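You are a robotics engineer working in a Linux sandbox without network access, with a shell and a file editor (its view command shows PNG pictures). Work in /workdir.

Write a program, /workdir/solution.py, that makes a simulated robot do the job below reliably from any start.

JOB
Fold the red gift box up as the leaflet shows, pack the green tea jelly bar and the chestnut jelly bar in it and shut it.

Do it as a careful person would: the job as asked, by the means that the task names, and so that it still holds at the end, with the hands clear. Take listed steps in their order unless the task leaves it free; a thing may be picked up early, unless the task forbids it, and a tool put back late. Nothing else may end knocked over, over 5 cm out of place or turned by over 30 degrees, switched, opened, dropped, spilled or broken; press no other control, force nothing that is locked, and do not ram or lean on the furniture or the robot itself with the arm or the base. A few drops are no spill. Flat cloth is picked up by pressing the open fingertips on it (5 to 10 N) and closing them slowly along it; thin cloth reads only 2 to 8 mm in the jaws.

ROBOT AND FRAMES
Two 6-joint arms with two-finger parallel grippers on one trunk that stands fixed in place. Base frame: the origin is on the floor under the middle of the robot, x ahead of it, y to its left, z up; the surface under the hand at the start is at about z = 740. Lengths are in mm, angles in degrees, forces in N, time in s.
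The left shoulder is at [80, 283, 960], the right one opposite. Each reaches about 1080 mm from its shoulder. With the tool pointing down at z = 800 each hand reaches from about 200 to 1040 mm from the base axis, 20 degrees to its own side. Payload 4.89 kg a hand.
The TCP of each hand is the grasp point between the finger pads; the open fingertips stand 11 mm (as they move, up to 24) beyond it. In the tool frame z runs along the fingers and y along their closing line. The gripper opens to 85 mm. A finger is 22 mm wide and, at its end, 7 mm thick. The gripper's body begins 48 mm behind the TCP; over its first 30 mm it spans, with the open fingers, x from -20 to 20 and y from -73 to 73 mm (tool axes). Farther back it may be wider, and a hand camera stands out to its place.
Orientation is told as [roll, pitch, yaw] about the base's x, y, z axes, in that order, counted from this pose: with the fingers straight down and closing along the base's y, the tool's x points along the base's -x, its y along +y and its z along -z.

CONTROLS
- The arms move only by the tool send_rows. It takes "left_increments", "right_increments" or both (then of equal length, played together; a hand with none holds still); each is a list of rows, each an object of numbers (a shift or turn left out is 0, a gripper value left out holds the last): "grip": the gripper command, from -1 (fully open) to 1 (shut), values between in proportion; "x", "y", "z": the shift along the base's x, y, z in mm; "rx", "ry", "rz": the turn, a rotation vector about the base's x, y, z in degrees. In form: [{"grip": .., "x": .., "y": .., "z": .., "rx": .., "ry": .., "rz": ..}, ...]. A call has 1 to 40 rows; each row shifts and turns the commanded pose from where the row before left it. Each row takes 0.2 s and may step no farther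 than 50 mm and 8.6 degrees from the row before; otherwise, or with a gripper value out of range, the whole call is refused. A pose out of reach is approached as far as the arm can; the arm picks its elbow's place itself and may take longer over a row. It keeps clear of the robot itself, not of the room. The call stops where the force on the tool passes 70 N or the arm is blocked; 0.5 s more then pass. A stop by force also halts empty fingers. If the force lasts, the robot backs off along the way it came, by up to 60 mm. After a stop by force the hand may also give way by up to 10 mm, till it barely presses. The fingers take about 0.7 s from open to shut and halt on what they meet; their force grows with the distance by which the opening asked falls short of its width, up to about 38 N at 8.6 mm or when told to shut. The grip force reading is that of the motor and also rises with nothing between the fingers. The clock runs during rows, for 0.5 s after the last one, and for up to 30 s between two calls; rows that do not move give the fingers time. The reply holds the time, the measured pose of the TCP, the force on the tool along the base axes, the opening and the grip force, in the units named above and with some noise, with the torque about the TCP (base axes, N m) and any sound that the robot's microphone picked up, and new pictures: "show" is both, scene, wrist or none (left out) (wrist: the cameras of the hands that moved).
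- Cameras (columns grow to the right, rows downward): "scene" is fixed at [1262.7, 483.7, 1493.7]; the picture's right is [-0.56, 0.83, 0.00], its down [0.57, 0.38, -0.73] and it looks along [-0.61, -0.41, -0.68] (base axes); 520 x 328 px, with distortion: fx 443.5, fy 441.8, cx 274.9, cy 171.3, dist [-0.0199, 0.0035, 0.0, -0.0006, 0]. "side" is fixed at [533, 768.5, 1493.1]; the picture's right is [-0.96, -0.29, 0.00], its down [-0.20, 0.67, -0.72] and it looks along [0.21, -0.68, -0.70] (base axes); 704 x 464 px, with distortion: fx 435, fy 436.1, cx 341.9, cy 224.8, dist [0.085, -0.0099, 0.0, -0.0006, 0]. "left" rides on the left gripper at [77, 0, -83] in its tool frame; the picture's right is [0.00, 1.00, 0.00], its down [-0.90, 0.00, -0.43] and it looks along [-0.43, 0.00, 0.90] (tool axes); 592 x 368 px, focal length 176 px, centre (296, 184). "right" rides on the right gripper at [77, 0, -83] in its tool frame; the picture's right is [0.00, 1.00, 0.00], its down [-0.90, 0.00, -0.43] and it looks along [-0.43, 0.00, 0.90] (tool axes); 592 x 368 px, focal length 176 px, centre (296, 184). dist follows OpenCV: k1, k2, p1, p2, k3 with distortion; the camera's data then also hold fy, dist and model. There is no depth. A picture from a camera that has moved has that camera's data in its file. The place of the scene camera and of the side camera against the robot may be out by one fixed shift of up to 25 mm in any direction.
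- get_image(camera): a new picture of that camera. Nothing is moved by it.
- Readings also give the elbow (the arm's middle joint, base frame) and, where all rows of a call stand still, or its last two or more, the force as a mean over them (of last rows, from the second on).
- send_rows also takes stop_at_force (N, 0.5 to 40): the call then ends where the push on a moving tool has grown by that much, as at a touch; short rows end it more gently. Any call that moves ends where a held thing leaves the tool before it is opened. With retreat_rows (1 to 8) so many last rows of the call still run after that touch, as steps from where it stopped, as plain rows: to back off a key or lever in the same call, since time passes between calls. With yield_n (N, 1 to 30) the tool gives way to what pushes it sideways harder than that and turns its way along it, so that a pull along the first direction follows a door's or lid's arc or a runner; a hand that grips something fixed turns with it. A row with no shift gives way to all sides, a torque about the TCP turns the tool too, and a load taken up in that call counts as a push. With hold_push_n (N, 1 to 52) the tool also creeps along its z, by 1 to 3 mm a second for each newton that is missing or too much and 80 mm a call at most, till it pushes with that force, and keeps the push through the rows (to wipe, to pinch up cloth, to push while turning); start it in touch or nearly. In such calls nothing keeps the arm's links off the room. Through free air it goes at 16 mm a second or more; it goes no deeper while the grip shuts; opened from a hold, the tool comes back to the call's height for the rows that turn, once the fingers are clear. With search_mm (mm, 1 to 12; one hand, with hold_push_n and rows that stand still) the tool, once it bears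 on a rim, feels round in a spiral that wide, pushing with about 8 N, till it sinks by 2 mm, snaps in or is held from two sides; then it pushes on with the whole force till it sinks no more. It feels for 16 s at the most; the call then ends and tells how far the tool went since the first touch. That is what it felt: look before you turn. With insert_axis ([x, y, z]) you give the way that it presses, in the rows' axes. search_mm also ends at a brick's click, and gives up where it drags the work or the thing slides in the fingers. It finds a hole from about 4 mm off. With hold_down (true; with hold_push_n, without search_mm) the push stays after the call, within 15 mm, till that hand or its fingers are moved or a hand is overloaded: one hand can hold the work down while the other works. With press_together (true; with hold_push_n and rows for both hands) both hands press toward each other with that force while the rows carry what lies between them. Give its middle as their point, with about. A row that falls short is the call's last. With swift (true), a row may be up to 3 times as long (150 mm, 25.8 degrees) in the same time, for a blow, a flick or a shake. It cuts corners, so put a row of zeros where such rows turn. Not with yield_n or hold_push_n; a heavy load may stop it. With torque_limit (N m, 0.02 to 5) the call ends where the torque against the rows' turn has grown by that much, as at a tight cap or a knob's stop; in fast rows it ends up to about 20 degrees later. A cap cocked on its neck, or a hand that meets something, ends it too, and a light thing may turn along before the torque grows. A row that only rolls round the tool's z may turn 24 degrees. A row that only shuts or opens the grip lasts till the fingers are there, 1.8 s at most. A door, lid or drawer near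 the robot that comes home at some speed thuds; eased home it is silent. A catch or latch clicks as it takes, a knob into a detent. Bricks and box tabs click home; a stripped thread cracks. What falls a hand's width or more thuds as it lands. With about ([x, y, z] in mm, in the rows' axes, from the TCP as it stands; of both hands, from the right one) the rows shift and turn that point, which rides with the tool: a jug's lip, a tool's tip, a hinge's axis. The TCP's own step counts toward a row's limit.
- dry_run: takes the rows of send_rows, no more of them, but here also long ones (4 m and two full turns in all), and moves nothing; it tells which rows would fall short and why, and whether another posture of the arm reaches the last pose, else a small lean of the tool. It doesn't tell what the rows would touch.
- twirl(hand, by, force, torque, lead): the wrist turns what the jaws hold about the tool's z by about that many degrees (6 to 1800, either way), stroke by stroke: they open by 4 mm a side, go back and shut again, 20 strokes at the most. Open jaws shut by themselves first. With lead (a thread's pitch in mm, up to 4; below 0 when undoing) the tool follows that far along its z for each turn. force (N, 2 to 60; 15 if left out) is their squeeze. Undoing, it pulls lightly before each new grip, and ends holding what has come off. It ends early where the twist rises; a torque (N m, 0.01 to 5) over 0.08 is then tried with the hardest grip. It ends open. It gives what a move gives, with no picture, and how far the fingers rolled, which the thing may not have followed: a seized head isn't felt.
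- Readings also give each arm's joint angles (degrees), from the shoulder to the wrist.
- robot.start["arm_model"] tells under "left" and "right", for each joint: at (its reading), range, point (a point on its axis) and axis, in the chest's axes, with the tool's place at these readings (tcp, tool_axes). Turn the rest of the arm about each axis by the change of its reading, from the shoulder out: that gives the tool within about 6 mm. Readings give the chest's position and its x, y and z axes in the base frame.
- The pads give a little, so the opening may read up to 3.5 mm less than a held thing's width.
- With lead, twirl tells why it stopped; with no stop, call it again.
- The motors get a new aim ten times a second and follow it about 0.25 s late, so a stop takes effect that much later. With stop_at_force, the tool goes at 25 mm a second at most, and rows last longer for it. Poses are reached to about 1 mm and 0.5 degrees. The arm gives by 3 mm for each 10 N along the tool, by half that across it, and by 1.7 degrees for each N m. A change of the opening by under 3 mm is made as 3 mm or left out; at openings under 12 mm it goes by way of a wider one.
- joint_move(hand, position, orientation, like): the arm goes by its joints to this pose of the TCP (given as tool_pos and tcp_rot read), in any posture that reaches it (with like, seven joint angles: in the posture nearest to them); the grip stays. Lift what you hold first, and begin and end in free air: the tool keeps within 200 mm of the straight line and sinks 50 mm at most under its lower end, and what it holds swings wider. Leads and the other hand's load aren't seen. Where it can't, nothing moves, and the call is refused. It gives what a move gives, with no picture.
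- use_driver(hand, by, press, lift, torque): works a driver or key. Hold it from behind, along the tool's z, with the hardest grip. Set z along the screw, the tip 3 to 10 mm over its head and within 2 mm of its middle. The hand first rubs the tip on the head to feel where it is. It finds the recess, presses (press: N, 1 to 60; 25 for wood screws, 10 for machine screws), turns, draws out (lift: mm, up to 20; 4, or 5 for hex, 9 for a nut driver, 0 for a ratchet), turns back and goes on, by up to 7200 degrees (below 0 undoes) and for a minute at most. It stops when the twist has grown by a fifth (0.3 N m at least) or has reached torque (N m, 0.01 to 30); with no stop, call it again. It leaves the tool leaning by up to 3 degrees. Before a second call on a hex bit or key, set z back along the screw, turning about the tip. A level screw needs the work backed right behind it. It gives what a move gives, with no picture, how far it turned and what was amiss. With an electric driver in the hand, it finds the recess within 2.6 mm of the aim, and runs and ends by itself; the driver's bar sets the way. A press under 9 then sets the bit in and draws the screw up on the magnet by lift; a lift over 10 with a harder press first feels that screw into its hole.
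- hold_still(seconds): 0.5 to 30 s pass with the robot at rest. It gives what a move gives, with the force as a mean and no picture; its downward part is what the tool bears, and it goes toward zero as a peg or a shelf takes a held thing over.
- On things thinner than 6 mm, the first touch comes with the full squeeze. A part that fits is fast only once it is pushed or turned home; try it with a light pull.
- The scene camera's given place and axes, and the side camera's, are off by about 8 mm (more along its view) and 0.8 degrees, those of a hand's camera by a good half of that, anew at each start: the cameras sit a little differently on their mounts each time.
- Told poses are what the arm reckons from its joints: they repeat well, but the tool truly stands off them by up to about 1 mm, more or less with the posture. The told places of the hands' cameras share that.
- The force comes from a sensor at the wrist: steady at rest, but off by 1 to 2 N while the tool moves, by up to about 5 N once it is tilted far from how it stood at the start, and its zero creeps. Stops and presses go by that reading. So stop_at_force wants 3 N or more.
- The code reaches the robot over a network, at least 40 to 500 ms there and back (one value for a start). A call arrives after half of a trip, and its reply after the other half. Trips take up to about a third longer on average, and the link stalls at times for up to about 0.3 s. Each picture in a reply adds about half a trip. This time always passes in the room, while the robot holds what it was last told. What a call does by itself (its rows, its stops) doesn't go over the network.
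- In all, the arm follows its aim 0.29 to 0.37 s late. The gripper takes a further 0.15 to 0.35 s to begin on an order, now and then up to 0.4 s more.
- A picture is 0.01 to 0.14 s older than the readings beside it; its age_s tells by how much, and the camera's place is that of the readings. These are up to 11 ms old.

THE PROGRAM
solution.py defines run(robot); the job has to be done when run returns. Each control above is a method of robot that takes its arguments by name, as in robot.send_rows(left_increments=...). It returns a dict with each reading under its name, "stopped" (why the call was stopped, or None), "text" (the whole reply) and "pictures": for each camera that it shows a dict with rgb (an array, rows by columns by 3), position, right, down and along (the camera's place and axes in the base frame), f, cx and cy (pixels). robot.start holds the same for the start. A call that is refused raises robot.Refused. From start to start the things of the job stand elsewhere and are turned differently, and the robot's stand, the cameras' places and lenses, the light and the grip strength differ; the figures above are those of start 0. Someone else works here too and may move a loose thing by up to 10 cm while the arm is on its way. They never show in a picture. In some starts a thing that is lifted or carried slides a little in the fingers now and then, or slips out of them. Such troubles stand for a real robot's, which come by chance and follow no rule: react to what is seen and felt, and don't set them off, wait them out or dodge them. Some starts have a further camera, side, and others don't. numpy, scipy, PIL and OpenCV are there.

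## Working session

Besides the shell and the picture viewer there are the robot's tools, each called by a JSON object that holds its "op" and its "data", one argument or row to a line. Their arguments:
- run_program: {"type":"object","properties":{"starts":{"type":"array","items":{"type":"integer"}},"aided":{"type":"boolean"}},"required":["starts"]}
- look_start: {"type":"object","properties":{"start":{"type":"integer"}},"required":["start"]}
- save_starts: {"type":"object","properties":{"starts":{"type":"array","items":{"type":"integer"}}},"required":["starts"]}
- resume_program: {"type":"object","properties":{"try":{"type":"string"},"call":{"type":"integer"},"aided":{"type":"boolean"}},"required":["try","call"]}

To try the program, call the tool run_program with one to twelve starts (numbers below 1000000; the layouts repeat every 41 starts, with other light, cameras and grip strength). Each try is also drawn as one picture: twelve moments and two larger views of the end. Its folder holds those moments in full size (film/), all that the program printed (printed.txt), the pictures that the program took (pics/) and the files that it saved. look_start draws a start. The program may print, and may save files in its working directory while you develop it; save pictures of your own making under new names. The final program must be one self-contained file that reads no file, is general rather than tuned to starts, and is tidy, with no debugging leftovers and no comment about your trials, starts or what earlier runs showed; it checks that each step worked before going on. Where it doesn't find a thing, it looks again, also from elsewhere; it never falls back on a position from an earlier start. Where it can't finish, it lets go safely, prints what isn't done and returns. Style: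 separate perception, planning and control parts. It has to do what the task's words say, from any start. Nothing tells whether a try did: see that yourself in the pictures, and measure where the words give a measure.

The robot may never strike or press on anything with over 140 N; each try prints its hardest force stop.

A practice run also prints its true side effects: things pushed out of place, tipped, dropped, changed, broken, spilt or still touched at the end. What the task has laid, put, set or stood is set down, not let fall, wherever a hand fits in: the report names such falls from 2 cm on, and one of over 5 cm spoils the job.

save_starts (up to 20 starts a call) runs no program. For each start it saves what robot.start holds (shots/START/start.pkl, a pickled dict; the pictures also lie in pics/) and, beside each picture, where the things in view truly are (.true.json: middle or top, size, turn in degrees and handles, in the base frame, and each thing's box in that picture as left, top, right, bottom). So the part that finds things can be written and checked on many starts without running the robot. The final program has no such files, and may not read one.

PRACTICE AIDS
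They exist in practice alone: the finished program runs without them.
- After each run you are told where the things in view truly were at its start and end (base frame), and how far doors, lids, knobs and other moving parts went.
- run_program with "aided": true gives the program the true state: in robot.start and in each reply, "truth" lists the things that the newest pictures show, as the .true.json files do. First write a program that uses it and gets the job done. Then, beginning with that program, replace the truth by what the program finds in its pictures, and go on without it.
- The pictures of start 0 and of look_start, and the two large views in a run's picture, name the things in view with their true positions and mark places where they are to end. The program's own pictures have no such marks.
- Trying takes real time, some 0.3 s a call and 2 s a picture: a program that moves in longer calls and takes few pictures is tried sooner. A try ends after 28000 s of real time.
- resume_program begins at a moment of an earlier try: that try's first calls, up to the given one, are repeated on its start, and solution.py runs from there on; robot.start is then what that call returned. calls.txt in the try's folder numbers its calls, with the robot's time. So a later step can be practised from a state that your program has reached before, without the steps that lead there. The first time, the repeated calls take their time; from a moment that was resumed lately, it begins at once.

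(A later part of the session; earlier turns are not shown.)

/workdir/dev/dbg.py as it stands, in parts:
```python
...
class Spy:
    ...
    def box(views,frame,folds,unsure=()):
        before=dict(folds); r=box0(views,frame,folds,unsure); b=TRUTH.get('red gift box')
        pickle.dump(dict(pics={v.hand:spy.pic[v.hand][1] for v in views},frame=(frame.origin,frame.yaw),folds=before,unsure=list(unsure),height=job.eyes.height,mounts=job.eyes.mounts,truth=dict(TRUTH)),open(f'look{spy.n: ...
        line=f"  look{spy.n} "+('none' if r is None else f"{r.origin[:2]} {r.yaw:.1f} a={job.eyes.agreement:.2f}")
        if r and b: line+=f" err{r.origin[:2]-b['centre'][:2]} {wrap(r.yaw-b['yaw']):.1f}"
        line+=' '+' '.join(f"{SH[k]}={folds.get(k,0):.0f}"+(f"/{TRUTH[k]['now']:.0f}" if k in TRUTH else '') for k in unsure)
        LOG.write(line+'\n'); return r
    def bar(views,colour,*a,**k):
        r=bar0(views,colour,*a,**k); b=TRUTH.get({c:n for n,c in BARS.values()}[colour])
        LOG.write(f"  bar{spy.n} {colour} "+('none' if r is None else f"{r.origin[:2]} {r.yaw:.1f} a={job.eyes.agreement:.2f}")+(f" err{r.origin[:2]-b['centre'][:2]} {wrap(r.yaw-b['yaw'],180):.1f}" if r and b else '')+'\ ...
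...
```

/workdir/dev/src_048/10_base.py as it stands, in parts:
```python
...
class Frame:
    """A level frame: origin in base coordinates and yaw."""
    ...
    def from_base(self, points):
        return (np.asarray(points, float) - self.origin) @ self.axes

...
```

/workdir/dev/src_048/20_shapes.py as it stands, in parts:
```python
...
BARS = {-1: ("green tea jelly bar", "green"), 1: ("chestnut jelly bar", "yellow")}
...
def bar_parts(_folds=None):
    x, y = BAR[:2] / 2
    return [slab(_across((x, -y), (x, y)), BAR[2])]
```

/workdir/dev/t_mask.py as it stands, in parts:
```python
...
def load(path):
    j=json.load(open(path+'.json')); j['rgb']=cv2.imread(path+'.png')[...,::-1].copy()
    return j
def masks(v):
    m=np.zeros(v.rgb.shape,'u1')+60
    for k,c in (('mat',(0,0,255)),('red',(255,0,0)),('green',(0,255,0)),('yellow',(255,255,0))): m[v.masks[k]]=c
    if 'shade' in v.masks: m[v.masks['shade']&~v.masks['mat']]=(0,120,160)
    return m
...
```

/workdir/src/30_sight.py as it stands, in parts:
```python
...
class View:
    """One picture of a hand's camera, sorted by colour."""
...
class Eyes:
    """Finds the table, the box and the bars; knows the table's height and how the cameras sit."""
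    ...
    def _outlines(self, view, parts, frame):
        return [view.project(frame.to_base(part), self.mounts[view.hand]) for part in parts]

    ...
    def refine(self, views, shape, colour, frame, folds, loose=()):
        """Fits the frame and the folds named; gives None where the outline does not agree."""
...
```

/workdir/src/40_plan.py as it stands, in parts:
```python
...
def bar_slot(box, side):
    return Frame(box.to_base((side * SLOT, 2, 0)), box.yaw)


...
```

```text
truly, at the start (base frame, mm): red gift box middle [588.0, -44.0, 741.0], turned 21.0 degrees; green tea jelly bar middle [537.0, 356.0, 751.0], turned 33.0 degrees; red gift box inside top [588.0, -43.0, 742.0], turned 21.0 degrees; chestnut jelly bar middle [690.0, -316.0, 751.0], turned -154.0 degrees; red gift box inner wall middle [640.0, -182.0, 741.0], turned to -0.0 degrees (shut 90.0, open 0.0); red gift box left front ear middle [511.0, -171.0, 741.0], turned to -0.0 degrees (shut 90.0, open 0.0); red gift box wall top middle [630.0, -156.0, 741.0], turned to -0.0 degrees (shut 90.0, open 0.0); red gift box front wall middle [620.0, -129.0, 741.0], turned to -0.0 degrees (shut 90.0, open 0.0); red gift box lid flap middle [496.0, 200.0, 741.0], turned to -0.0 degrees (shut 90.0, open 0.0); red gift box right lid wing middle [625.0, 163.0, 741.0], turned to 0.0 degrees (shut 90.0, open 0.0); red gift box left side middle [478.0, -86.0, 741.0], turned to -0.0 degrees (shut 90.0, open 0.0); red gift box lid middle [525.0, 122.0, 741.0], turned to 0.0 degrees (shut 90.0, open 0.0); red gift box right front ear middle [730.0, -89.0, 741.0], turned to -0.0 degrees (shut 90.0, open 0.0); red gift box right back ear middle [666.0, 81.0, 741.0], turned to 0.0 degrees (shut 90.0,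 open 0.0); red gift box back wall middle [556.0, 41.0, 741.0], turned to -0.0 degrees (shut 90.0, open 0.0); red gift box left lid wing middle [424.0, 87.0, 741.0], turned to 0.0 degrees (shut 90.0, open 0.0)
truly, at the end (base frame, mm): red gift box middle [495.0, -3.0, 741.0], turned -92.0 degrees; green tea jelly bar middle [499.0, 31.0, 753.0], turned 88.0 degrees; red gift box inside top [497.0, -3.0, 742.0], turned -92.0 degrees; chestnut jelly bar middle [497.0, -38.0, 753.0], turned 88.0 degrees; red gift box right lid wing middle [655.0, -97.0, 807.0], turned to 86.4 degrees (shut 90.0, open 0.0); red gift box left lid wing middle [661.0, 80.0, 807.0], turned to 86.3 degrees (shut 90.0, open 0.0); red gift box lid flap middle [722.0, -11.0, 834.0], turned to 56.9 degrees (shut 90.0, open 0.0); red gift box right side middle [492.0, -95.0, 767.0], turned to 89.0 degrees (shut 90.0, open 0.0); red gift box left side middle [498.0, 88.0, 767.0], turned to 89.0 degrees (shut 90.0, open 0.0); red gift box right back ear middle [557.0, -69.0, 767.0], turned to 87.2 degrees (shut 90.0, open 0.0); red gift box left back ear middle [560.0, 58.0, 767.0], turned to 89.5 degrees (shut 90.0, open 0.0); red gift box lid middle [663.0, -9.0, 788.0], turned to -1.5 degrees (shut 90.0, open 0.0); red gift box left front ear middle [435.0, 61.0, 767.0], turned to 89.6 degrees (shut 90.0, open 0.0); red gift box right front ear middle [431.0, -63.0, 767.0], turned to 89.6 degrees (shut 90.0, open 0.0); red gift box wall top middle [433.0, -1.0, 793.0], turned to 85.7 degrees (shut 90.0, open 0.0); red gift box back wall middle [584.0, -6.0, 752.0], turned to 25.2 degrees (shut 90.0, open 0.0)
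truly, parts that move: red gift box inner wall turns from 90 (shut) to 0 (open) degrees: -0 at the start, -0.7 to 125.8 on the way, 93.5 at the end; red gift box left front ear turns from 90 (shut) to 0 (open) degrees: -0 at the start, -33.1 to 139.7 on the way, 89.6 at the end; red gift box wall top turns from 90 (shut) to 0 (open) degrees: -0 at the start, -0.7 to 87.4 on the way, 85.7 at the end; red gift box front wall turns from 90 (shut) to 0 (open) degrees: -0 at the start, -0.1 to 90.5 on the way, 89.5 at the end; red gift box lid flap turns from 90 (shut) to 0 (open) degrees: -0 at the start, -0 to 57.3 on the way, 56.9 at the end; red gift box right lid wing turns from 90 (shut) to 0 (open) degrees: 0 at the start, 0 to 89.8 on the way, 86.4 at the end; red gift box left side turns from 90 (shut) to 0 (open) degrees: -0 at the start, -0 to 91.5 on the way, 89 at the end; red gift box lid turns from 90 (shut) to 0 (open) degrees: 0 at the start, -1.5 to 0.2 on the way, -1.5 at the end
Backing off: the fingers cannot get at the chestnut jelly bar
Backing off: the fingers cannot get at the chestnut jelly bar
Backing off: the fingers cannot get at the chestnut jelly bar
Backing off: the fingers cannot get at the chestnut jelly bar
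Backing off: the fingers cannot get at the chestnut jelly bar
FAILED 12 pack the chestnut jelly bar it did not work in several tries call 504

start 12: the program ran to its end; ended at 947 s after 449 calls; force stops 0; side effects: gift chestnut was dropped, not set down; chestnut jelly bar was let fall 5 cm into its place; picture: runs/050_start12/film.png
truly, at the start (base frame, mm): red gift box middle [728.0, 47.0, 741.0], turned 116.0 degrees; green tea jelly bar middle [823.0, 298.0, 751.0], turned -172.0 degrees; red gift box inside top [727.0, 47.0, 742.0], turned 116.0 degrees; chestnut jelly bar middle [952.0, -231.0, 751.0], turned 1.0 degrees; red gift box right side middle [678.0, 153.0, 741.0], turned to -0.0 degrees (shut 90.0, open 0.0); red gift box left lid wing middle [611.0, -127.0, 741.0], turned to 0.0 degrees (shut 90.0, open 0.0); red gift box right front ear middle [760.0, 192.0, 741.0], turned to -0.0 degrees (shut 90.0, open 0.0); red gift box right back ear middle [597.0, 114.0, 741.0], turned to 0.0 degrees (shut 90.0, open 0.0); red gift box lid flap middle [493.0, -65.0, 741.0], turned to -0.0 degrees (shut 90.0, open 0.0); red gift box left back ear middle [697.0, -97.0, 741.0], turned to 0.0 degrees (shut 90.0, open 0.0); red gift box lid middle [568.0, -29.0, 741.0], turned to 0.0 degrees (shut 90.0, open 0.0); red gift box right lid wing middle [519.0, 66.0, 741.0], turned to 0.0 degrees (shut 90.0, open 0.0); red gift box front wall middle [810.0, 86.0, 741.0], turned to -0.0 degrees (shut 90.0, open 0.0); red gift box back wall middle [646.0, 8.0, 741.0], turned to -0.0 degrees (shut 90.0, open 0.0); red gift box wall top middle [836.0, 99.0, 741.0], turned to -0.0 degrees (shut 90.0, open 0.0); red gift box inner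 wall middle [861.0, 111.0, 741.0], turned to -0.0 degrees (shut 90.0, open 0.0)
truly, at the end (base frame, mm): red gift box middle [586.0, 167.0, 741.0], turned -100.0 degrees; green tea jelly bar middle [597.0, 201.0, 753.0], turned -101.0 degrees; red gift box inside top [587.0, 167.0, 742.0], turned -100.0 degrees; chestnut jelly bar middle [576.0, 104.0, 753.0], turned -100.0 degrees; red gift box lid flap middle [806.0, 129.0, 840.0], turned to 56.7 degrees (shut 90.0, open 0.0); red gift box left lid wing middle [758.0, 227.0, 810.0], turned to 86.5 degrees (shut 90.0, open 0.0); red gift box lid middle [749.0, 139.0, 791.0], turned to -1.3 degrees (shut 90.0, open 0.0); red gift box right lid wing middle [729.0, 52.0, 810.0], turned to 86.6 degrees (shut 90.0, open 0.0); red gift box left back ear middle [658.0, 219.0, 767.0], turned to 89.5 degrees (shut 90.0, open 0.0); red gift box left side middle [601.0, 257.0, 767.0], turned to 89.0 degrees (shut 90.0, open 0.0); red gift box back wall middle [672.0, 152.0, 753.0], turned to 27.2 degrees (shut 90.0, open 0.0); red gift box right back ear middle [637.0, 94.0, 767.0], turned to 88.1 degrees (shut 90.0, open 0.0); red gift box wall top middle [524.0, 178.0, 793.0], turned to 85.9 degrees (shut 90.0, open 0.0); red gift box left front ear middle [535.0, 239.0, 767.0], turned to 89.6 degrees (shut 90.0, open 0.0); red gift box inner wall middle [527.0, 177.0, 768.0], turned to 93.3 degrees (shut 90.0, open 0.0); red gift box front wall middle [522.0, 178.0, 767.0], turned to 89.5 degrees (shut 90.0, open 0.0)
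truly, parts that move: red gift box right side turns from 90 (shut) to 0 (open) degrees: -0 at the start, -0 to 91.5 on the way, 90.1 at the end; red gift box left lid wing turns from 90 (shut) to 0 (open) degrees: 0 at the start, 0 to 86.8 on the way, 86.5 at the end; red gift box right front ear turns from 90 (shut) to 0 (open) degrees: -0 at the start, -32 to 141 on the way, 89.6 at the end; red gift box right back ear turns from 90 (shut) to 0 (open) degrees: 0 at the start, -32.2 to 88.4 on the way, 88.1 at the end; red gift box lid flap turns from 90 (shut) to 0 (open) degrees: -0 at the start, -0 to 56.9 on the way, 56.7 at the end; red gift box left back ear turns from 90 (shut) to 0 (open) degrees: 0 at the start, -33.8 to 89.9 on the way, 89.5 at the end; red gift box lid turns from 90 (shut) to 0 (open) degrees: 0 at the start, -1.5 to 0.1 on the way, -1.3 at the end; red gift box right lid wing turns from 90 (shut) to 0 (open) degrees: 0 at the start, 0 to 89.7 on the way, 86.6 at the end
Backing off: the arm cannot get there: row 23 (row 23: the arm would meet the other arm; short by 9.0 mm and 0.0 degrees)
Backing off: the fingers came down on something at the chestnut jelly bar
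Backing off: the fingers cannot get at the chestnut jelly bar
FAILED 12 pack the chestnut jelly bar it did not work in several tries call 449

start 32: the program ran to its end; ended at 779 s after 372 calls; force stops 0; side effects: none; picture: runs/050_start32/film.png
truly, at the start (base frame, mm): red gift box middle [761.0, -65.0, 741.0], turned 69.0 degrees; green tea jelly bar middle [937.0, 262.0, 751.0], turned 170.0 degrees; red gift box inside top [760.0, -65.0, 742.0], turned 69.0 degrees; chestnut jelly bar middle [771.0, -404.0, 751.0], turned 87.0 degrees; red gift box left side middle [719.0, -175.0, 741.0], turned to -0.0 degrees (shut 90.0, open 0.0); red gift box left front ear middle [805.0, -207.0, 741.0], turned to -0.0 degrees (shut 90.0, open 0.0); red gift box left back ear middle [635.0, -142.0, 741.0], turned to 0.0 degrees (shut 90.0, open 0.0); green plug middle [880.0, -636.0, 747.0], turned -90.0 degrees; red gift box left lid wing middle [554.0, -101.0, 741.0], turned to 0.0 degrees (shut 90.0, open 0.0); red gift box front wall middle [846.0, -98.0, 741.0], turned to -0.0 degrees (shut 90.0, open 0.0)
truly, at the end (base frame, mm): red gift box middle [564.0, -1.0, 741.0], turned -93.0 degrees; green tea jelly bar middle [571.0, 36.0, 753.0], turned -92.0 degrees; red gift box inside top [565.0, -1.0, 742.0], turned -93.0 degrees; chestnut jelly bar middle [559.0, -35.0, 753.0], turned 87.0 degrees; red gift box right back ear middle [623.0, -68.0, 767.0], turned to 89.6 degrees (shut 90.0, open 0.0); red gift box left back ear middle [629.0, 59.0, 767.0], turned to 89.6 degrees (shut 90.0, open 0.0); red gift box left lid wing middle [571.0, 87.0, 773.0], turned to 88.0 degrees (shut 90.0, open 0.0); red gift box right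 lid wing middle [562.0, -89.0, 773.0], turned to 88.0 degrees (shut 90.0, open 0.0); red gift box left side middle [568.0, 90.0, 767.0], turned to 89.3 degrees (shut 90.0, open 0.0); red gift box right side middle [559.0, -92.0, 767.0], turned to 89.3 degrees (shut 90.0, open 0.0); red gift box lid middle [570.0, -1.0, 792.0], turned to 92.8 degrees (shut 90.0, open 0.0); red gift box back wall middle [629.0, -4.0, 767.0], turned to 87.7 degrees (shut 90.0, open 0.0)
truly, parts that move: red gift box left side turns from 90 (shut) to 0 (open) degrees: -0 at the start, -0 to 89.3 on the way, 89.3 at the end; red gift box left front ear turns from 90 (shut) to 0 (open) degrees: -0 at the start, -29.4 to 138.7 on the way, 89.6 at the end; red gift box left back ear turns from 90 (shut) to 0 (open) degrees: 0 at the start, -29.4 to 89.6 on the way, 89.6 at the end; red gift box left lid wing turns from 90 (shut) to 0 (open) degrees: 0 at the start, 0 to 88 on the way, 88 at the end; red gift box front wall turns from 90 (shut) to 0 (open) degrees: -0 at the start, -0.1 to 90.5 on the way, 89.5 at the end; red gift box lid flap turns from 90 (shut) to 0 (open) degrees: -0 at the start, -0 to 106.4 on the way, 87.1 at the end; red gift box right lid wing turns from 90 (shut) to 0 (open) degrees: 0 at the start, 0 to 90.3 on the way, 88 at the end; red gift box right back ear turns from 90 (shut) to 0 (open) degrees: 0 at the start, -32.9 to 95.1 on the way, 89.6 at the end
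Backing off: the arm met something: stopped in row 16 (left hand): the held thing left the tool; the commanded pose is now the measured one
Backing off: the arm met something: stopped in row 9 (right hand): the held thing left the tool; the commanded pose is now the measured one

start 20: the program ran to its end; ended at 906 s after 455 calls; force stops 0; side effects: chestnut jelly bar was let fall 5 cm into its place; picture: runs/050_start20/film.png
truly, at the start (base frame, mm): red gift box middle [832.0, -123.0, 741.0], turned 58.0 degrees; green tea jelly bar middle [759.0, 221.0, 751.0], turned -156.0 degrees; red gift box inside top [831.0, -122.0, 742.0], turned 58.0 degrees; chestnut jelly bar middle [835.0, -398.0, 751.0], turned -157.0 degrees; red gift box lid flap middle [612.0, 17.0, 741.0], turned to -0.0 degrees (shut 90.0, open 0.0); red gift box lid middle [682.0, -28.0, 741.0], turned to 0.0 degrees (shut 90.0, open 0.0); red gift box right lid wing middle [737.0, 65.0, 741.0], turned to 0.0 degrees (shut 90.0, open 0.0); red gift box left side middle [770.0, -222.0, 741.0], turned to -0.0 degrees (shut 90.0, open 0.0); red gift box left back ear middle [694.0, -173.0, 741.0], turned to 0.0 degrees (shut 90.0, open 0.0); red gift box left lid wing middle [622.0, -116.0, 741.0], turned to 0.0 degrees (shut 90.0, open 0.0); red gift box left front ear middle [847.0, -270.0, 741.0], turned to -0.0 degrees (shut 90.0, open 0.0); red gift box back wall middle [756.0, -74.0, 741.0], turned to -0.0 degrees (shut 90.0, open 0.0); red gift box right back ear middle [819.0, 24.0, 741.0], turned to 0.0 degrees (shut 90.0, open 0.0); red gift box front wall middle [909.0, -171.0, 741.0], turned to -0.0 degrees (shut 90.0, open 0.0); red gift box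 wall top middle [933.0, -186.0, 741.0], turned to -0.0 degrees (shut 90.0, open 0.0)
truly, at the end (base frame, mm): red gift box middle [571.0, 170.0, 741.0], turned -95.0 degrees; green tea jelly bar middle [573.0, 202.0, 753.0], turned -94.0 degrees; red gift box inside top [572.0, 170.0, 742.0], turned -95.0 degrees; chestnut jelly bar middle [566.0, 107.0, 753.0], turned 85.0 degrees; red gift box lid flap middle [792.0, 152.0, 841.0], turned to 57.3 degrees (shut 90.0, open 0.0); red gift box left lid wing middle [737.0, 245.0, 811.0], turned to 86.6 degrees (shut 90.0, open 0.0); red gift box lid middle [735.0, 157.0, 792.0], turned to -1.3 degrees (shut 90.0, open 0.0); red gift box right lid wing middle [722.0, 69.0, 811.0], turned to 86.6 degrees (shut 90.0, open 0.0); red gift box left back ear middle [639.0, 229.0, 767.0], turned to 88.6 degrees (shut 90.0, open 0.0); red gift box back wall middle [658.0, 163.0, 753.0], turned to 27.6 degrees (shut 90.0, open 0.0); red gift box left side middle [578.0, 262.0, 767.0], turned to 89.1 degrees (shut 90.0, open 0.0); red gift box right back ear middle [628.0, 102.0, 767.0], turned to 89.2 degrees (shut 90.0, open 0.0); red gift box wall top middle [508.0, 176.0, 793.0], turned to 86.0 degrees (shut 90.0, open 0.0); red gift box left front ear middle [514.0, 238.0, 767.0], turned to 89.6 degrees (shut 90.0, open 0.0); red gift box right side middle [563.0, 80.0, 767.0], turned to 89.9 degrees (shut 90.0, open 0.0); red gift box inner wall middle [511.0, 175.0, 768.0], turned to 93.1 degrees (shut 90.0, open 0.0)
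truly, parts that move: red gift box lid flap turns from 90 (shut) to 0 (open) degrees: -0 at the start, -0 to 57.5 on the way, 57.3 at the end; red gift box lid turns from 90 (shut) to 0 (open) degrees: 0 at the start, -1.5 to 0.2 on the way, -1.3 at the end; red gift box right lid wing turns from 90 (shut) to 0 (open) degrees: 0 at the start, 0 to 89.9 on the way, 86.6 at the end; red gift box left side turns from 90 (shut) to 0 (open) degrees: -0 at the start, -0 to 91.4 on the way, 89.1 at the end; red gift box left back ear turns from 90 (shut) to 0 (open) degrees: 0 at the start, -35.4 to 89.1 on the way, 88.6 at the end; red gift box left lid wing turns from 90 (shut) to 0 (open) degrees: 0 at the start, 0 to 86.8 on the way, 86.6 at the end; red gift box left front ear turns from 90 (shut) to 0 (open) degrees: -0 at the start, -32.8 to 141.7 on the way, 89.6 at the end; red gift box back wall turns from 90 (shut) to 0 (open) degrees: -0 at the start, -1 to 30.5 on the way, 27.6 at the end
Backing off: the arm cannot get there: row 27 (row 27: the arm would meet the other arm; short by 10.0 mm and 0.0 degrees)
Backing off: the fingers came down on something at the chestnut jelly bar
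Backing off: the fingers cannot get at the chestnut jelly bar
FAILED 12 pack the chestnut jelly bar the chestnut jelly bar is not to be seen call 455

start 9: the program ran to its end; ended at 778 s after 439 calls; force stops 1, the hardest at 70 N; side effects: none; picture: runs/050_start9/film.png
truly, at the start (base frame, mm): red gift box middle [684.0, 161.0, 741.0], turned 135.0 degrees; green tea jelly bar middle [870.0, 488.0, 751.0], turned -130.0 degrees; red gift box inside top [683.0, 160.0, 742.0], turned 135.0 degrees; chestnut jelly bar middle [778.0, -169.0, 751.0], turned 121.0 degrees; red gift box left lid wing middle [630.0, -42.0, 741.0], turned to 0.0 degrees (shut 90.0, open 0.0); red gift box left back ear middle [702.0, 15.0, 741.0], turned to 0.0 degrees (shut 90.0, open 0.0); red gift box lid flap middle [498.0, -22.0, 741.0], turned to -0.0 degrees (shut 90.0, open 0.0); red gift box lid middle [557.0, 36.0, 741.0], turned to 0.0 degrees (shut 90.0, open 0.0); red gift box back wall middle [619.0, 97.0, 741.0], turned to -0.0 degrees (shut 90.0, open 0.0); red gift box left side middle [766.0, 78.0, 741.0], turned to -0.0 degrees (shut 90.0, open 0.0); red gift box right lid wing middle [480.0, 110.0, 741.0], turned to 0.0 degrees (shut 90.0, open 0.0); red gift box right front ear middle [667.0, 308.0, 741.0], turned to -0.0 degrees (shut 90.0, open 0.0); red gift box right side middle [602.0, 244.0, 741.0], turned to -0.0 degrees (shut 90.0, open 0.0); red gift box right back ear middle [538.0, 181.0, 741.0], turned to 0.0 degrees (shut 90.0, open 0.0); red gift box left front ear middle [831.0, 142.0, 741.0], turned to -0.0 degrees (shut 90.0, open 0.0); red gift box front wall middle [748.0, 225.0, 741.0], turned to -0.0 degrees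 (shut 90.0, open 0.0)
truly, at the end (base frame, mm): red gift box middle [589.0, 156.0, 741.0], turned -102.0 degrees; green tea jelly bar middle [602.0, 188.0, 753.0], turned -103.0 degrees; red gift box inside top [590.0, 156.0, 742.0], turned -102.0 degrees; chestnut jelly bar middle [579.0, 93.0, 753.0], turned 78.0 degrees; red gift box left lid wing middle [764.0, 209.0, 811.0], turned to 86.5 degrees (shut 90.0, open 0.0); red gift box lid flap middle [807.0, 109.0, 840.0], turned to 57.5 degrees (shut 90.0, open 0.0); red gift box lid middle [751.0, 121.0, 791.0], turned to -1.3 degrees (shut 90.0, open 0.0); red gift box left back ear middle [664.0, 205.0, 767.0], turned to 89.0 degrees (shut 90.0, open 0.0); red gift box left side middle [608.0, 246.0, 767.0], turned to 89.0 degrees (shut 90.0, open 0.0); red gift box wall top middle [528.0, 169.0, 793.0], turned to 85.9 degrees (shut 90.0, open 0.0); red gift box right lid wing middle [727.0, 36.0, 811.0], turned to 86.6 degrees (shut 90.0, open 0.0); red gift box back wall middle [675.0, 138.0, 753.0], turned to 27.2 degrees (shut 90.0, open 0.0); red gift box left front ear middle [541.0, 230.0, 767.0], turned to 89.6 degrees (shut 90.0, open 0.0); red gift box right back ear middle [637.0, 81.0, 767.0], turned to 88.4 degrees (shut 90.0, open 0.0); red gift box inner wall middle [531.0, 169.0, 768.0], turned to 93.3 degrees (shut 90.0, open 0.0); red gift box front wall middle [526.0, 170.0, 767.0], turned to 89.5 degrees (shut 90.0, open 0.0)
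truly, parts that move: red gift box left lid wing turns from 90 (shut) to 0 (open) degrees: 0 at the start, 0 to 86.9 on the way, 86.5 at the end; red gift box left back ear turns from 90 (shut) to 0 (open) degrees: 0 at the start, -34 to 89.4 on the way, 89 at the end; red gift box lid flap turns from 90 (shut) to 0 (open) degrees: -0 at the start, -0 to 57.7 on the way, 57.5 at the end; red gift box lid turns from 90 (shut) to 0 (open) degrees: 0 at the start, -1.5 to 0.2 on the way, -1.3 at the end; red gift box back wall turns from 90 (shut) to 0 (open) degrees: -0 at the start, -0.1 to 30.7 on the way, 27.2 at the end; red gift box left side turns from 90 (shut) to 0 (open) degrees: -0 at the start, -0 to 89.2 on the way, 89 at the end; red gift box right lid wing turns from 90 (shut) to 0 (open) degrees: 0 at the start, 0 to 89.7 on the way, 86.6 at the end; red gift box right front ear turns from 90 (shut) to 0 (open) degrees: -0 at the start, -32.5 to 139.7 on the way, 89.6 at the end
Backing off: the arm cannot get there: row 20 (row 20: the arm would meet the other arm; short by 8.0 mm and 0.0 degrees)
Backing off: the arm met something: stopped in row 3 (right hand): the force on the tool passed its limit at 70 N (the readings are from after the stop); the commanded pose is now the measured one
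Backing off: the fingers came down on something at the chestnut jelly bar
Backing off: the fingers came down on something at the chestnut jelly bar
FAILED 12 pack the chestnut jelly bar it did not work in several tries call 439

start 19: the program ran to its end; ended at 703 s after 332 calls; force stops 1, the hardest at 70 N; side effects: gift chestnut was dropped, not set down; chestnut jelly bar was let fall 6 cm into its place; picture: runs/050_start19/film.png
truly, at the start (base frame, mm): red gift box middle [721.0, 146.0, 741.0], turned 100.0 degrees; green tea jelly bar middle [813.0, 426.0, 751.0], turned -7.0 degrees; red gift box inside top [719.0, 146.0, 742.0], turned 100.0 degrees; chestnut jelly bar middle [758.0, -68.0, 751.0], turned -157.0 degrees; red gift box right back ear middle [612.0, 246.0, 741.0], turned to 0.0 degrees (shut 90.0, open 0.0); red gift box right lid wing middle [524.0, 222.0, 741.0], turned to 0.0 degrees (shut 90.0, open 0.0); red gift box right side middle [701.0, 262.0, 741.0], turned to -0.0 degrees (shut 90.0, open 0.0); red gift box left lid wing middle [560.0, 10.0, 741.0], turned to 0.0 degrees (shut 90.0, open 0.0); red gift box right front ear middle [791.0, 276.0, 741.0], turned to -0.0 degrees (shut 90.0, open 0.0); red gift box left back ear middle [651.0, 16.0, 741.0], turned to 0.0 degrees (shut 90.0, open 0.0); red gift box back wall middle [631.0, 131.0, 741.0], turned to -0.0 degrees (shut 90.0, open 0.0); red gift box lid middle [545.0, 117.0, 741.0], turned to 0.0 degrees (shut 90.0, open 0.0); red gift box lid flap middle [464.0, 103.0, 741.0], turned to -0.0 degrees (shut 90.0, open 0.0); red gift box left side middle [740.0, 31.0, 741.0], turned to -0.0 degrees (shut 90.0, open 0.0); red gift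 box front wall middle [810.0, 161.0, 741.0], turned to -0.0 degrees (shut 90.0, open 0.0); red gift box wall top middle [838.0, 166.0, 741.0], turned to -0.0 degrees (shut 90.0, open 0.0)
truly, at the end (base frame, mm): red gift box middle [564.0, -1.0, 741.0], turned -92.0 degrees; green tea jelly bar middle [568.0, 34.0, 753.0], turned 88.0 degrees; red gift box inside top [565.0, -1.0, 742.0], turned -92.0 degrees; chestnut jelly bar middle [559.0, -55.0, 753.0], turned 87.0 degrees; red gift box left lid wing middle [570.0, 87.0, 773.0], turned to 88.0 degrees (shut 90.0, open 0.0); red gift box right lid wing middle [563.0, -90.0, 773.0], turned to 88.0 degrees (shut 90.0, open 0.0); red gift box right back ear middle [624.0, -68.0, 767.0], turned to 89.6 degrees (shut 90.0, open 0.0); red gift box left back ear middle [629.0, 59.0, 767.0], turned to 89.8 degrees (shut 90.0, open 0.0); red gift box left side middle [568.0, 90.0, 767.0], turned to 89.2 degrees (shut 90.0, open 0.0); red gift box right side middle [560.0, -93.0, 767.0], turned to 89.2 degrees (shut 90.0, open 0.0); red gift box lid middle [570.0, -2.0, 793.0], turned to 92.3 degrees (shut 90.0, open 0.0); red gift box back wall middle [630.0, -4.0, 767.0], turned to 87.7 degrees (shut 90.0, open 0.0); red gift box left front ear middle [504.0, 63.0, 767.0], turned to 89.6 degrees (shut 90.0, open 0.0); red gift box right front ear middle [499.0, -61.0, 767.0], turned to 89.6 degrees (shut 90.0, open 0.0); red gift box wall top middle [502.0, 1.0, 793.0], turned to 86.3 degrees (shut 90.0, open 0.0)
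truly, parts that move: red gift box right back ear turns from 90 (shut) to 0 (open) degrees: 0 at the start, -34.7 to 96.2 on the way, 89.6 at the end; red gift box right lid wing turns from 90 (shut) to 0 (open) degrees: 0 at the start, 0 to 90.3 on the way, 88 at the end; red gift box right side turns from 90 (shut) to 0 (open) degrees: -0 at the start, -0 to 91.2 on the way, 89.2 at the end; red gift box left lid wing turns from 90 (shut) to 0 (open) degrees: 0 at the start, 0 to 88 on the way, 88 at the end; red gift box right front ear turns from 90 (shut) to 0 (open) degrees: -0 at the start, -32.7 to 141 on the way, 89.6 at the end; red gift box left back ear turns from 90 (shut) to 0 (open) degrees: 0 at the start, -32.2 to 89.9 on the way, 89.8 at the end; red gift box back wall turns from 90 (shut) to 0 (open) degrees: -0 at the start, -0.1 to 90.6 on the way, 87.7 at the end; red gift box lid turns from 90 (shut) to 0 (open) degrees: 0 at the start, -1.4 to 92.3 on the way, 92.3 at the end
Backing off: the edge did not come up
Backing off: the arm cannot get there: row 21 (row 21: the arm would meet the other arm; short by 10.0 mm and 0.0 degrees)
Backing off: the arm cannot get there: row 1 (row 1: the arm would meet the other arm; short by 37.0 mm and 2.0 degrees)

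start 4: the program ran to its end; ended at 786 s after 425 calls; force stops 0; side effects: gift chestnut was dropped, not set down; chestnut jelly bar was let fall 5 cm into its place; picture: runs/050_start4/film.png
truly, at the start (base frame, mm): red gift box middle [791.0, 100.0, 741.0], turned 93.0 degrees; green tea jelly bar middle [771.0, 308.0, 751.0], turned 107.0 degrees; red gift box inside top [790.0, 100.0, 742.0], turned 93.0 degrees; chestnut jelly bar middle [803.0, -213.0, 751.0], turned -154.0 degrees; red gift box right back ear middle [695.0, 212.0, 741.0], turned to 0.0 degrees (shut 90.0, open 0.0); red gift box right side middle [785.0, 217.0, 741.0], turned to -0.0 degrees (shut 90.0, open 0.0); red gift box right lid wing middle [605.0, 197.0, 741.0], turned to 0.0 degrees (shut 90.0, open 0.0); red gift box right front ear middle [876.0, 222.0, 741.0], turned to -0.0 degrees (shut 90.0, open 0.0); red gift box left lid wing middle [617.0, -17.0, 741.0], turned to 0.0 degrees (shut 90.0, open 0.0); red gift box back wall middle [701.0, 95.0, 741.0], turned to -0.0 degrees (shut 90.0, open 0.0); red gift box left back ear middle [708.0, -21.0, 741.0], turned to 0.0 degrees (shut 90.0, open 0.0); red gift box lid middle [614.0, 90.0, 741.0], turned to 0.0 degrees (shut 90.0, open 0.0); red gift box front wall middle [882.0, 106.0, 741.0], turned to -0.0 degrees (shut 90.0, open 0.0); red gift box lid flap middle [531.0, 86.0, 741.0], turned to -0.0 degrees (shut 90.0, open 0.0); red gift box wall top middle [910.0, 107.0, 741.0], turned to -0.0 degrees (shut 90.0, open 0.0); red gift box left side middle [798.0, -16.0, 741.0], turned to -0.0 degrees (shut 90.0, open 0.0)
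truly, at the end (base frame, mm): red gift box middle [588.0, 157.0, 741.0], turned -101.0 degrees; green tea jelly bar middle [596.0, 186.0, 753.0], turned 79.0 degrees; red gift box inside top [590.0, 156.0, 742.0], turned -101.0 degrees; chestnut jelly bar middle [580.0, 93.0, 753.0], turned 79.0 degrees; red gift box lid flap middle [807.0, 113.0, 841.0], turned to 56.8 degrees (shut 90.0, open 0.0); red gift box left lid wing middle [763.0, 212.0, 811.0], turned to 86.5 degrees (shut 90.0, open 0.0); red gift box lid middle [751.0, 124.0, 792.0], turned to -1.1 degrees (shut 90.0, open 0.0); red gift box right lid wing middle [728.0, 38.0, 811.0], turned to 86.6 degrees (shut 90.0, open 0.0); red gift box left back ear middle [663.0, 207.0, 767.0], turned to 88.4 degrees (shut 90.0, open 0.0); red gift box left side middle [606.0, 246.0, 767.0], turned to 89.1 degrees (shut 90.0, open 0.0); red gift box back wall middle [675.0, 139.0, 753.0], turned to 27.3 degrees (shut 90.0, open 0.0); red gift box wall top middle [527.0, 169.0, 793.0], turned to 86.2 degrees (shut 90.0, open 0.0); red gift box right back ear middle [635.0, 83.0, 767.0], turned to 94.3 degrees (shut 90.0, open 0.0); red gift box left front ear middle [539.0, 230.0, 767.0], turned to 89.6 degrees (shut 90.0, open 0.0); red gift box inner wall middle [530.0, 168.0, 768.0], turned to 93.0 degrees (shut 90.0, open 0.0); red gift box front wall middle [525.0, 169.0, 767.0], turned to 89.5 degrees (shut 90.0, open 0.0)
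truly, parts that move: red gift box right back ear turns from 90 (shut) to 0 (open) degrees: 0 at the start, -33 to 172 on the way, 94.3 at the end; red gift box right side turns from 90 (shut) to 0 (open) degrees: -0 at the start, -0 to 91.5 on the way, 90 at the end; red gift box right lid wing turns from 90 (shut) to 0 (open) degrees: 0 at the start, 0 to 89.8 on the way, 86.6 at the end; red gift box right front ear turns from 90 (shut) to 0 (open) degrees: -0 at the start, -32.1 to 139.1 on the way, 89.6 at the end; red gift box left lid wing turns from 90 (shut) to 0 (open) degrees: 0 at the start, 0 to 86.8 on the way, 86.5 at the end; red gift box back wall turns from 90 (shut) to 0 (open) degrees: -0 at the start, -0.5 to 30.5 on the way, 27.3 at the end; red gift box left back ear turns from 90 (shut) to 0 (open) degrees: 0 at the start, -26.3 to 88.9 on the way, 88.4 at the end; red gift box lid turns from 90 (shut) to 0 (open) degrees: 0 at the start, -1.1 to 0.2 on the way, -1.1 at the end
Backing off: the arm cannot get there: row 22 (row 22: the arm would meet the other arm; short by 10.0 mm and 0.0 degrees)
Backing off: the fingers came down on something at the chestnut jelly bar
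Backing off: the fingers came down on something at the chestnut jelly bar
Backing off: the chestnut jelly bar is not where it was
FAILED 12 pack the chestnut jelly bar the chestnut jelly bar is not to be seen call 425
```

```bash
cd /workdir; awk '/== 11/{f=1} f' runs/050_start23/log.txt | grep -v '^[0-9]' | head -24 | cut -c1-120; echo; for s in 20 12; do echo "--- $s";  awk '/== 12/{f=1} f' runs/050_start$s/log.txt | egrep -v 'get_image' | egrep '^ |stopped' | cut -c1-150 | head -42; done
```

```text
== 11 pack the green tea jelly bar after call 233 t=441.0
  bar236 green [536.1 356.6] -146.9 a=0.80 err[-0.9  0.6] 0.1
  bar238 green [536.  356.9] -147.0 a=0.77 err[-1.   0.9] 0.0
  look249 [494.6  -3.5] -91.6 a=0.94 err[-0.4 -0.5] 0.4 
  bar252 green none
  bar255 green [497.9  30.6] -90.9 a=1.04 err[-1.1 -0.4] 1.1
== 12 pack the chestnut jelly bar after call 255 t=478.6
  bar258 yellow [ 689.7 -316.7] -154.2 a=1.00 err[-0.3 -0.7] -0.2
  bar260 yellow [ 689.6 -317. ] -154.3 a=1.00 err[-0.4 -1. ] -0.3
  look271 [494.6  -3.4] -91.6 a=0.96 err[-0.4 -0.4] 0.4 
  bar274 green none
  bar277 green [498.2  30.3] -91.1 a=0.90 err[-0.8 -0.7] 0.9
  bar277 yellow none
  bar280 yellow none
  bar283 yellow none
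  bar286 yellow none
  bar289 yellow [496. -36.] -90.0 a=0.31 err[-1.  2.] 2.0
  bar297 yellow none
  bar300 yellow none
  bar303 yellow none
  bar306 yellow none
  bar309 yellow [496. -36.] -90.0 a=0.37 err[-1.  2.] 2.0
  look314 [494.6  -3.4] -91.6 a=0.94 err[-0.4 -0.4] 0.4 
  bar317 green none

--- 20
  bar290 yellow [ 836.9 -442. ] -89.8 a=0.97 err[ 0.9 -1. ] 0.2
  bar292 yellow [ 836.5 -442.2] -89.8 a=0.84 err[ 0.5 -1.2] 0.2
297 t=614.2 (l F[0.8, 9.6, 1.6]) r[18] [563.9, -57.0, 829.8] F[-1.0, -10.8, -4.1] g52.1/21.1 stopped in row 3 (right hand): the force on the tool chan
  look301 [562.9  -0.5] -92.0 a=0.98 err[-0.1 -0.5] -0.0 
  bar304 green [568.7  32.5] -91.6 a=1.00 err[ 1.7 -0.5] 0.4
  bar304 yellow [566.2 -55.2] -93.0 a=1.00 err[ 3.2 -1.2] 0.0
307 t=638.7 (l F[0.8, -0.9, 0.0]) r[26] [560.6, -58.7, 790.5] F[-0.1, 0.3, 0.9] g0.0/30.5 stopped in row 24 (right hand): F
  bar312 yellow [564.  -35.5] -93.9 a=0.80 err[ 2.  -0.5] 0.1
  bar315 yellow [565.1 -36.1] -93.9 a=0.95 err[ 3.1 -1.1] 0.1
  bar317 yellow [565.2 -36.6] -93.7 a=0.83 err[ 3.2 -1.6] 0.3
319 t=656.0 (l F[0.2, -1.5, 0.0]) r[6] [566.3, -36.4, 785.0] F[-0.5, -1.3, 4.2] g63.6/1.6 stopped in row 4 (right hand): F
  look323 [564.2  43.9] -93.2 a=0.99 err[ 0.2 -0.1] -0.2 
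  bar326 green [570.5  74.5] -91.9 a=1.03 err[ 1.5 -0.5] 1.1
  bar326 yellow [566.4 -13.1] -94.1 a=1.00 err[ 3.4 -1.1] -0.1
329 t=681.4 (l F[0.5, -0.8, 0.0]) r[26] [561.2, -16.1, 790.5] F[-0.1, 0.0, 1.3] g0.0/34.1 stopped in row 23 (right hand): F
  bar334 yellow [564.2   8.4] -94.9 a=0.85 err[ 2.2 -0.6] 0.1
  bar337 yellow [565.3   7.7] -95.3 a=0.90 err[ 3.3 -1.3] -0.3
  bar339 yellow [566.3  23.3] -95.0 a=0.57 err[ 2.3 -0.7] 0.0
  look344 [567.   81.5] -94.7 a=0.99 err[ 0.  -0.5] 0.3 
  bar347 green [573.  110.8] -93.7 a=1.09 err[ 1.  -1.2] 1.3
  bar347 yellow [567.   23.7] -95.2 a=0.97 err[ 3.  -0.3] -0.2
350 t=721.9 (l F[0.5, -1.0, -0.1]) r[26] [561.3, 20.1, 790.4] F[-0.1, 0.4, 0.7] g0.0/33.7 stopped in row 24 (right hand): F
  bar355 yellow [566.8  44.8] -98.1 a=0.82 err[ 1.8 -1.2] -0.1
  bar358 yellow [568.4  44.3] -98.3 a=0.96 err[ 3.4 -1.7] -0.3
  bar360 yellow [567.1  50.2] -98.6 a=0.58 err[ 1.1 -1.8] 0.4
366 t=751.0 (l F[0.2, -1.3, 0.1]) r[8] [566.9, 46.5, 769.8] F[0.4, -0.5, 0.5] g53.5/20.6 stopped in row 7 (right hand): F
  look371 [570.1 111. ] -94.6 a=0.98 err[ 0.1 -0. ] 0.4 
  bar374 green [573.3 142. ] -93.3 a=1.04 err[ 1.3 -1. ] 0.7
  bar374 yellow none
  bar377 yellow [565.4  45.4] -94.9 a=0.63 err[-0.6 -1.6] 0.1
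380 t=780.2 (l F[-0.3, 0.0, -1.0]) r[26] [559.8, 41.5, 790.5] F[0.1, 0.0, 1.3] g0.0/30.6 stopped in row 24 (right hand): F
  bar385 yellow [575.6  74.9] -104.9 a=0.89 err[ 1.6 -2.1] 0.1
  bar388 yellow [576.7  74.6] -105.1 a=0.96 err[ 2.7 -2.4] -0.1
  bar390 yellow [576.6  74.6] -105.0 a=0.78 err[ 2.6 -2.4] -0.0
396 t=809.9 (l F[-0.6, 0.0, -1.0]) r[8] [569.5, 76.1, 768.9] F[0.8, -0.2, 0.6] g53.5/20.4 stopped in row 7 (right hand): F
  look401 [569.9 140.7] -94.7 a=0.97 err[-0.1 -0.3] 0.3 
  bar404 green [573.4 172.1] -93.2 a=1.02 err[1.4 0.1] 0.8
  bar404 yellow none
  bar407 yellow none
  bar410 yellow none
  bar413 yellow none
  bar416 yellow [564.  76.] -97.5 a=0.46 err[-2. -1.] -2.5
--- 12
  bar290 yellow [ 847.7 -320. ] -89.8 a=0.84 err[ 2.7 -0. ] 0.2
  bar292 yellow [ 847.2 -320. ] -89.8 a=0.85 err[ 2.2 -0. ] 0.2
297 t=643.0 (l F[0.6, 7.8, 3.5]) r[18] [565.1, -56.3, 829.0] F[-0.2, -8.6, -4.4] g52.0/18.3 stopped in row 3 (right hand): the force on the tool chang
  look301 [564.   -0.2] -92.9 a=0.99 err[ 1.  -0.2] 0.1 
  bar304 green [573.2  36. ] -93.0 a=0.76 err[3.2 2. ] -0.0
  bar304 yellow [566.3 -51.9] -93.0 a=1.03 err[4.3 1.1] -0.0
307 t=668.5 (l F[2.0, -0.9, 1.5]) r[26] [560.9, -56.0, 791.0] F[-0.4, 0.1, 1.1] g0.0/25.8 stopped in row 24 (right hand): F
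  bar312 yellow [564.5 -37.6] -93.2 a=1.00 err[3.5 0.4] -0.2
  bar315 yellow [565.9 -37.8] -93.2 a=0.84 err[4.9 0.2] -0.2
  bar317 yellow [565.8 -38.1] -93.3 a=0.73 err[ 4.8 -0.1] -0.3
319 t=687.1 (l F[1.5, -0.3, 1.7]) r[6] [566.4, -39.1, 785.1] F[-0.2, -0.7, 3.3] g61.6/1.5 stopped in row 4 (right hand): F
  look323 [565.6  40. ] -93.1 a=0.99 err[ 0.6 -0. ] -0.1 
  bar326 green [574.7  73.7] -92.5 a=0.82 err[2.7 1.7] 0.5
  bar326 yellow [567.1 -18.8] -93.0 a=0.94 err[4.1 0.2] -0.0
329 t=716.7 (l F[1.6, -1.0, 1.0]) r[26] [561.6, -22.3, 790.9] F[-0.4, 0.5, 0.6] g0.0/26.1 stopped in row 24 (right hand): F
  bar334 yellow [568.    4.1] -98.6 a=0.88 err[4.  0.1] 0.4
  bar337 yellow [568.    3.8] -98.9 a=0.80 err[ 4.  -0.2] 0.1
  bar339 yellow [569.8  16.6] -99.5 a=0.62 err[3.8 0.6] -0.5
  look344 [576.1  77.1] -99.5 a=0.99 err[1.1 0.1] 0.5 
  bar347 green [587.9 107.3] -98.3 a=0.74 err[2.9 1.3] 1.7
  bar347 yellow none
  bar350 yellow [566.   15.7] -99.3 a=0.69 err[-0.  -0.3] -0.3
353 t=763.0 (l F[1.2, -0.2, -0.3]) r[26] [560.3, 12.3, 791.1] F[-0.2, 0.0, 1.0] g0.0/25.9 stopped in row 24 (right hand): F
  bar358 yellow [576.6  43.9] -98.7 a=0.91 err[3.6 0.9] 0.3
  bar361 yellow [578.  43.] -99.2 a=0.99 err[ 5. -0.] -0.2
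  bar363 yellow [576.9  43.3] -99.5 a=0.64 err[3.9 0.3] -0.5
369 t=794.2 (l F[1.0, -0.2, -0.7]) r[8] [572.8, 42.8, 769.8] F[-0.4, -0.1, 0.3] g53.6/15.9 stopped in row 8 (right hand): F
  look374 [579.8 107.1] -99.5 a=0.99 err[0.8 0.1] 0.5 
  bar377 green [592. 138.] -98.7 a=0.93 err[3. 1.] 1.3
  bar377 yellow none
  bar380 yellow [569.5  43.8] -99.3 a=0.72 err[-0.5 -0.2] 0.7
383 t=824.6 (l F[0.7, -0.8, -1.0]) r[26] [563.7, 40.6, 790.9] F[-0.2, 0.3, 1.1] g0.0/19.1 stopped in row 24 (right hand): F
  bar388 yellow [582.7  71.5] -105.3 a=0.74 err[3.7 0.5] -0.3
  bar391 yellow [582.5  71.3] -105.3 a=1.00 err[3.5 0.3] -0.3
  bar393 yellow [582.5  71.3] -105.4 a=0.70 err[3.5 0.3] -0.4
399 t=855.7 (l F[0.2, -0.2, -0.7]) r[8] [576.1, 72.7, 769.6] F[-0.4, 0.0, 0.3] g53.6/15.8 stopped in row 8 (right hand): F
  look404 [582.8 137.1] -99.7 a=0.99 err[0.8 0.1] 0.3 
  bar407 green [596.2 169.4] -99.1 a=0.90 err[3.2 0.4] 0.9
  bar407 yellow none
  bar410 yellow [572.   73.5] -100.1 a=0.60 err[-0.  -0.5] -0.1
413 t=886.4 (l F[0.2, -0.6, -1.1]) r[26] [566.2, 69.9, 790.9] F[-0.4, 0.5, 1.1] g0.0/24.9 stopped in row 23 (right hand): F
  bar418 yellow [585.3 101.8] -105.9 a=0.84 err[ 4.3 -0.2] 0.1
```

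```bash
cd /workdir; cat > dev/t_bar.py <<'E'
import sys,pickle,glob,json,zlib,base64; from PIL import Image
exec(''.join(open(f).read() for f in sorted(glob.glob('src/[1-4]*.py'))))
np.set_printoptions(suppress=True,precision=1,linewidth=200)
def pics(run):
    out=[]
    for f in sorted(glob.glob(f'runs/{run}/pics/*_*.json')):
        if 'true' in f or 'scene' in f or 'side' in f: continue
        p=json.load(open(f)); p['rgb']=np.array(Image.open(f[:-4]+'png').convert('RGB')); p['name']=f; out.append(p)
    return out
def state(run,k):
    d=pickle.loads(zlib.decompress(base64.b64decode(open(f'runs/{run}/state{k}.txt').read().split()[1])))
    e=Eyes(d['height']); e.mounts=d['mounts']; return e,d
if __name__=='__main__':
    ims=[]
    for run in sys.argv[1:]:
        e,d=state(run,11); box=Frame(*d['box']); n=0
        for p in pics(run):
            if abs(p['position'][2]-981)<3 and np.linalg.norm(box.from_base(p['position'])[:2]-(0,-77))<60:
                hand='left' if 'left' in p['name'] else 'right'; v=View(hand,p); line=p['name']; im=p['rgb'].copy()
                for s,(nm,c) in BARS.items():
                    r=e.bar([v],c,bar_slot(box,s).origin,400,None,True); e.agreement=0
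                    if r:
                        f=e.refine([v],bar_parts,c,r,{}); line+=f" | {c} {box.from_base(r.origin)[:2]} {r.yaw} -> {box.from_base(f.origin)[:2] if f else None} a={e.agreement:.2f}"
                        cv2.polylines(im,[cv2.convexHull(e._outlines(v,bar_parts(),f or r)[0].astype(np.int32))],True,(255,255,255))
                print(line); n+=1
                m=np.stack([v.masks['red']|v.masks['yellow'],v.masks['green']|v.masks['yellow'],v.masks['mat']],-1)*255+v.masks['hand'][...,None]*~v.masks['red'][...,None]*90
                if n==2: ims.append(np.hstack([im[20:260,146:446],np.clip(m,0,255).astype(np.uint8)[20:260,146:446]]))
                if n==2: break
    Image.fromarray(np.vstack(ims)).resize((1200,480*len(ims))).save('/tmp/tb.png')
E
python3 dev/t_bar.py 050_start23 050_start13
```

```text
runs/050_start23/pics/293_left.json | green [-35.1   6. ] -90.0 -> None a=0.42 | yellow [305.3 205.8] -150.0 -> [305.3 207.5] a=0.77
runs/050_start23/pics/316_right.json | green [-35.1   6. ] -90.0 -> None a=0.47 | yellow [35.  2.] -90.0 -> [33.9  6.2] a=0.85
runs/050_start13/pics/288_left.json | green [-35.   2.] -90.0 -> [-33.8   3.9] a=0.94 | yellow [327.4 206.3] -112.5 -> [329.2 208.3] a=1.00
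runs/050_start13/pics/305_right.json | green [-35.3   6. ] -90.0 -> [-35.1   4.2] a=0.87 | yellow [195.4   3. ] -97.5 -> [193.5   1.9] a=0.75
```

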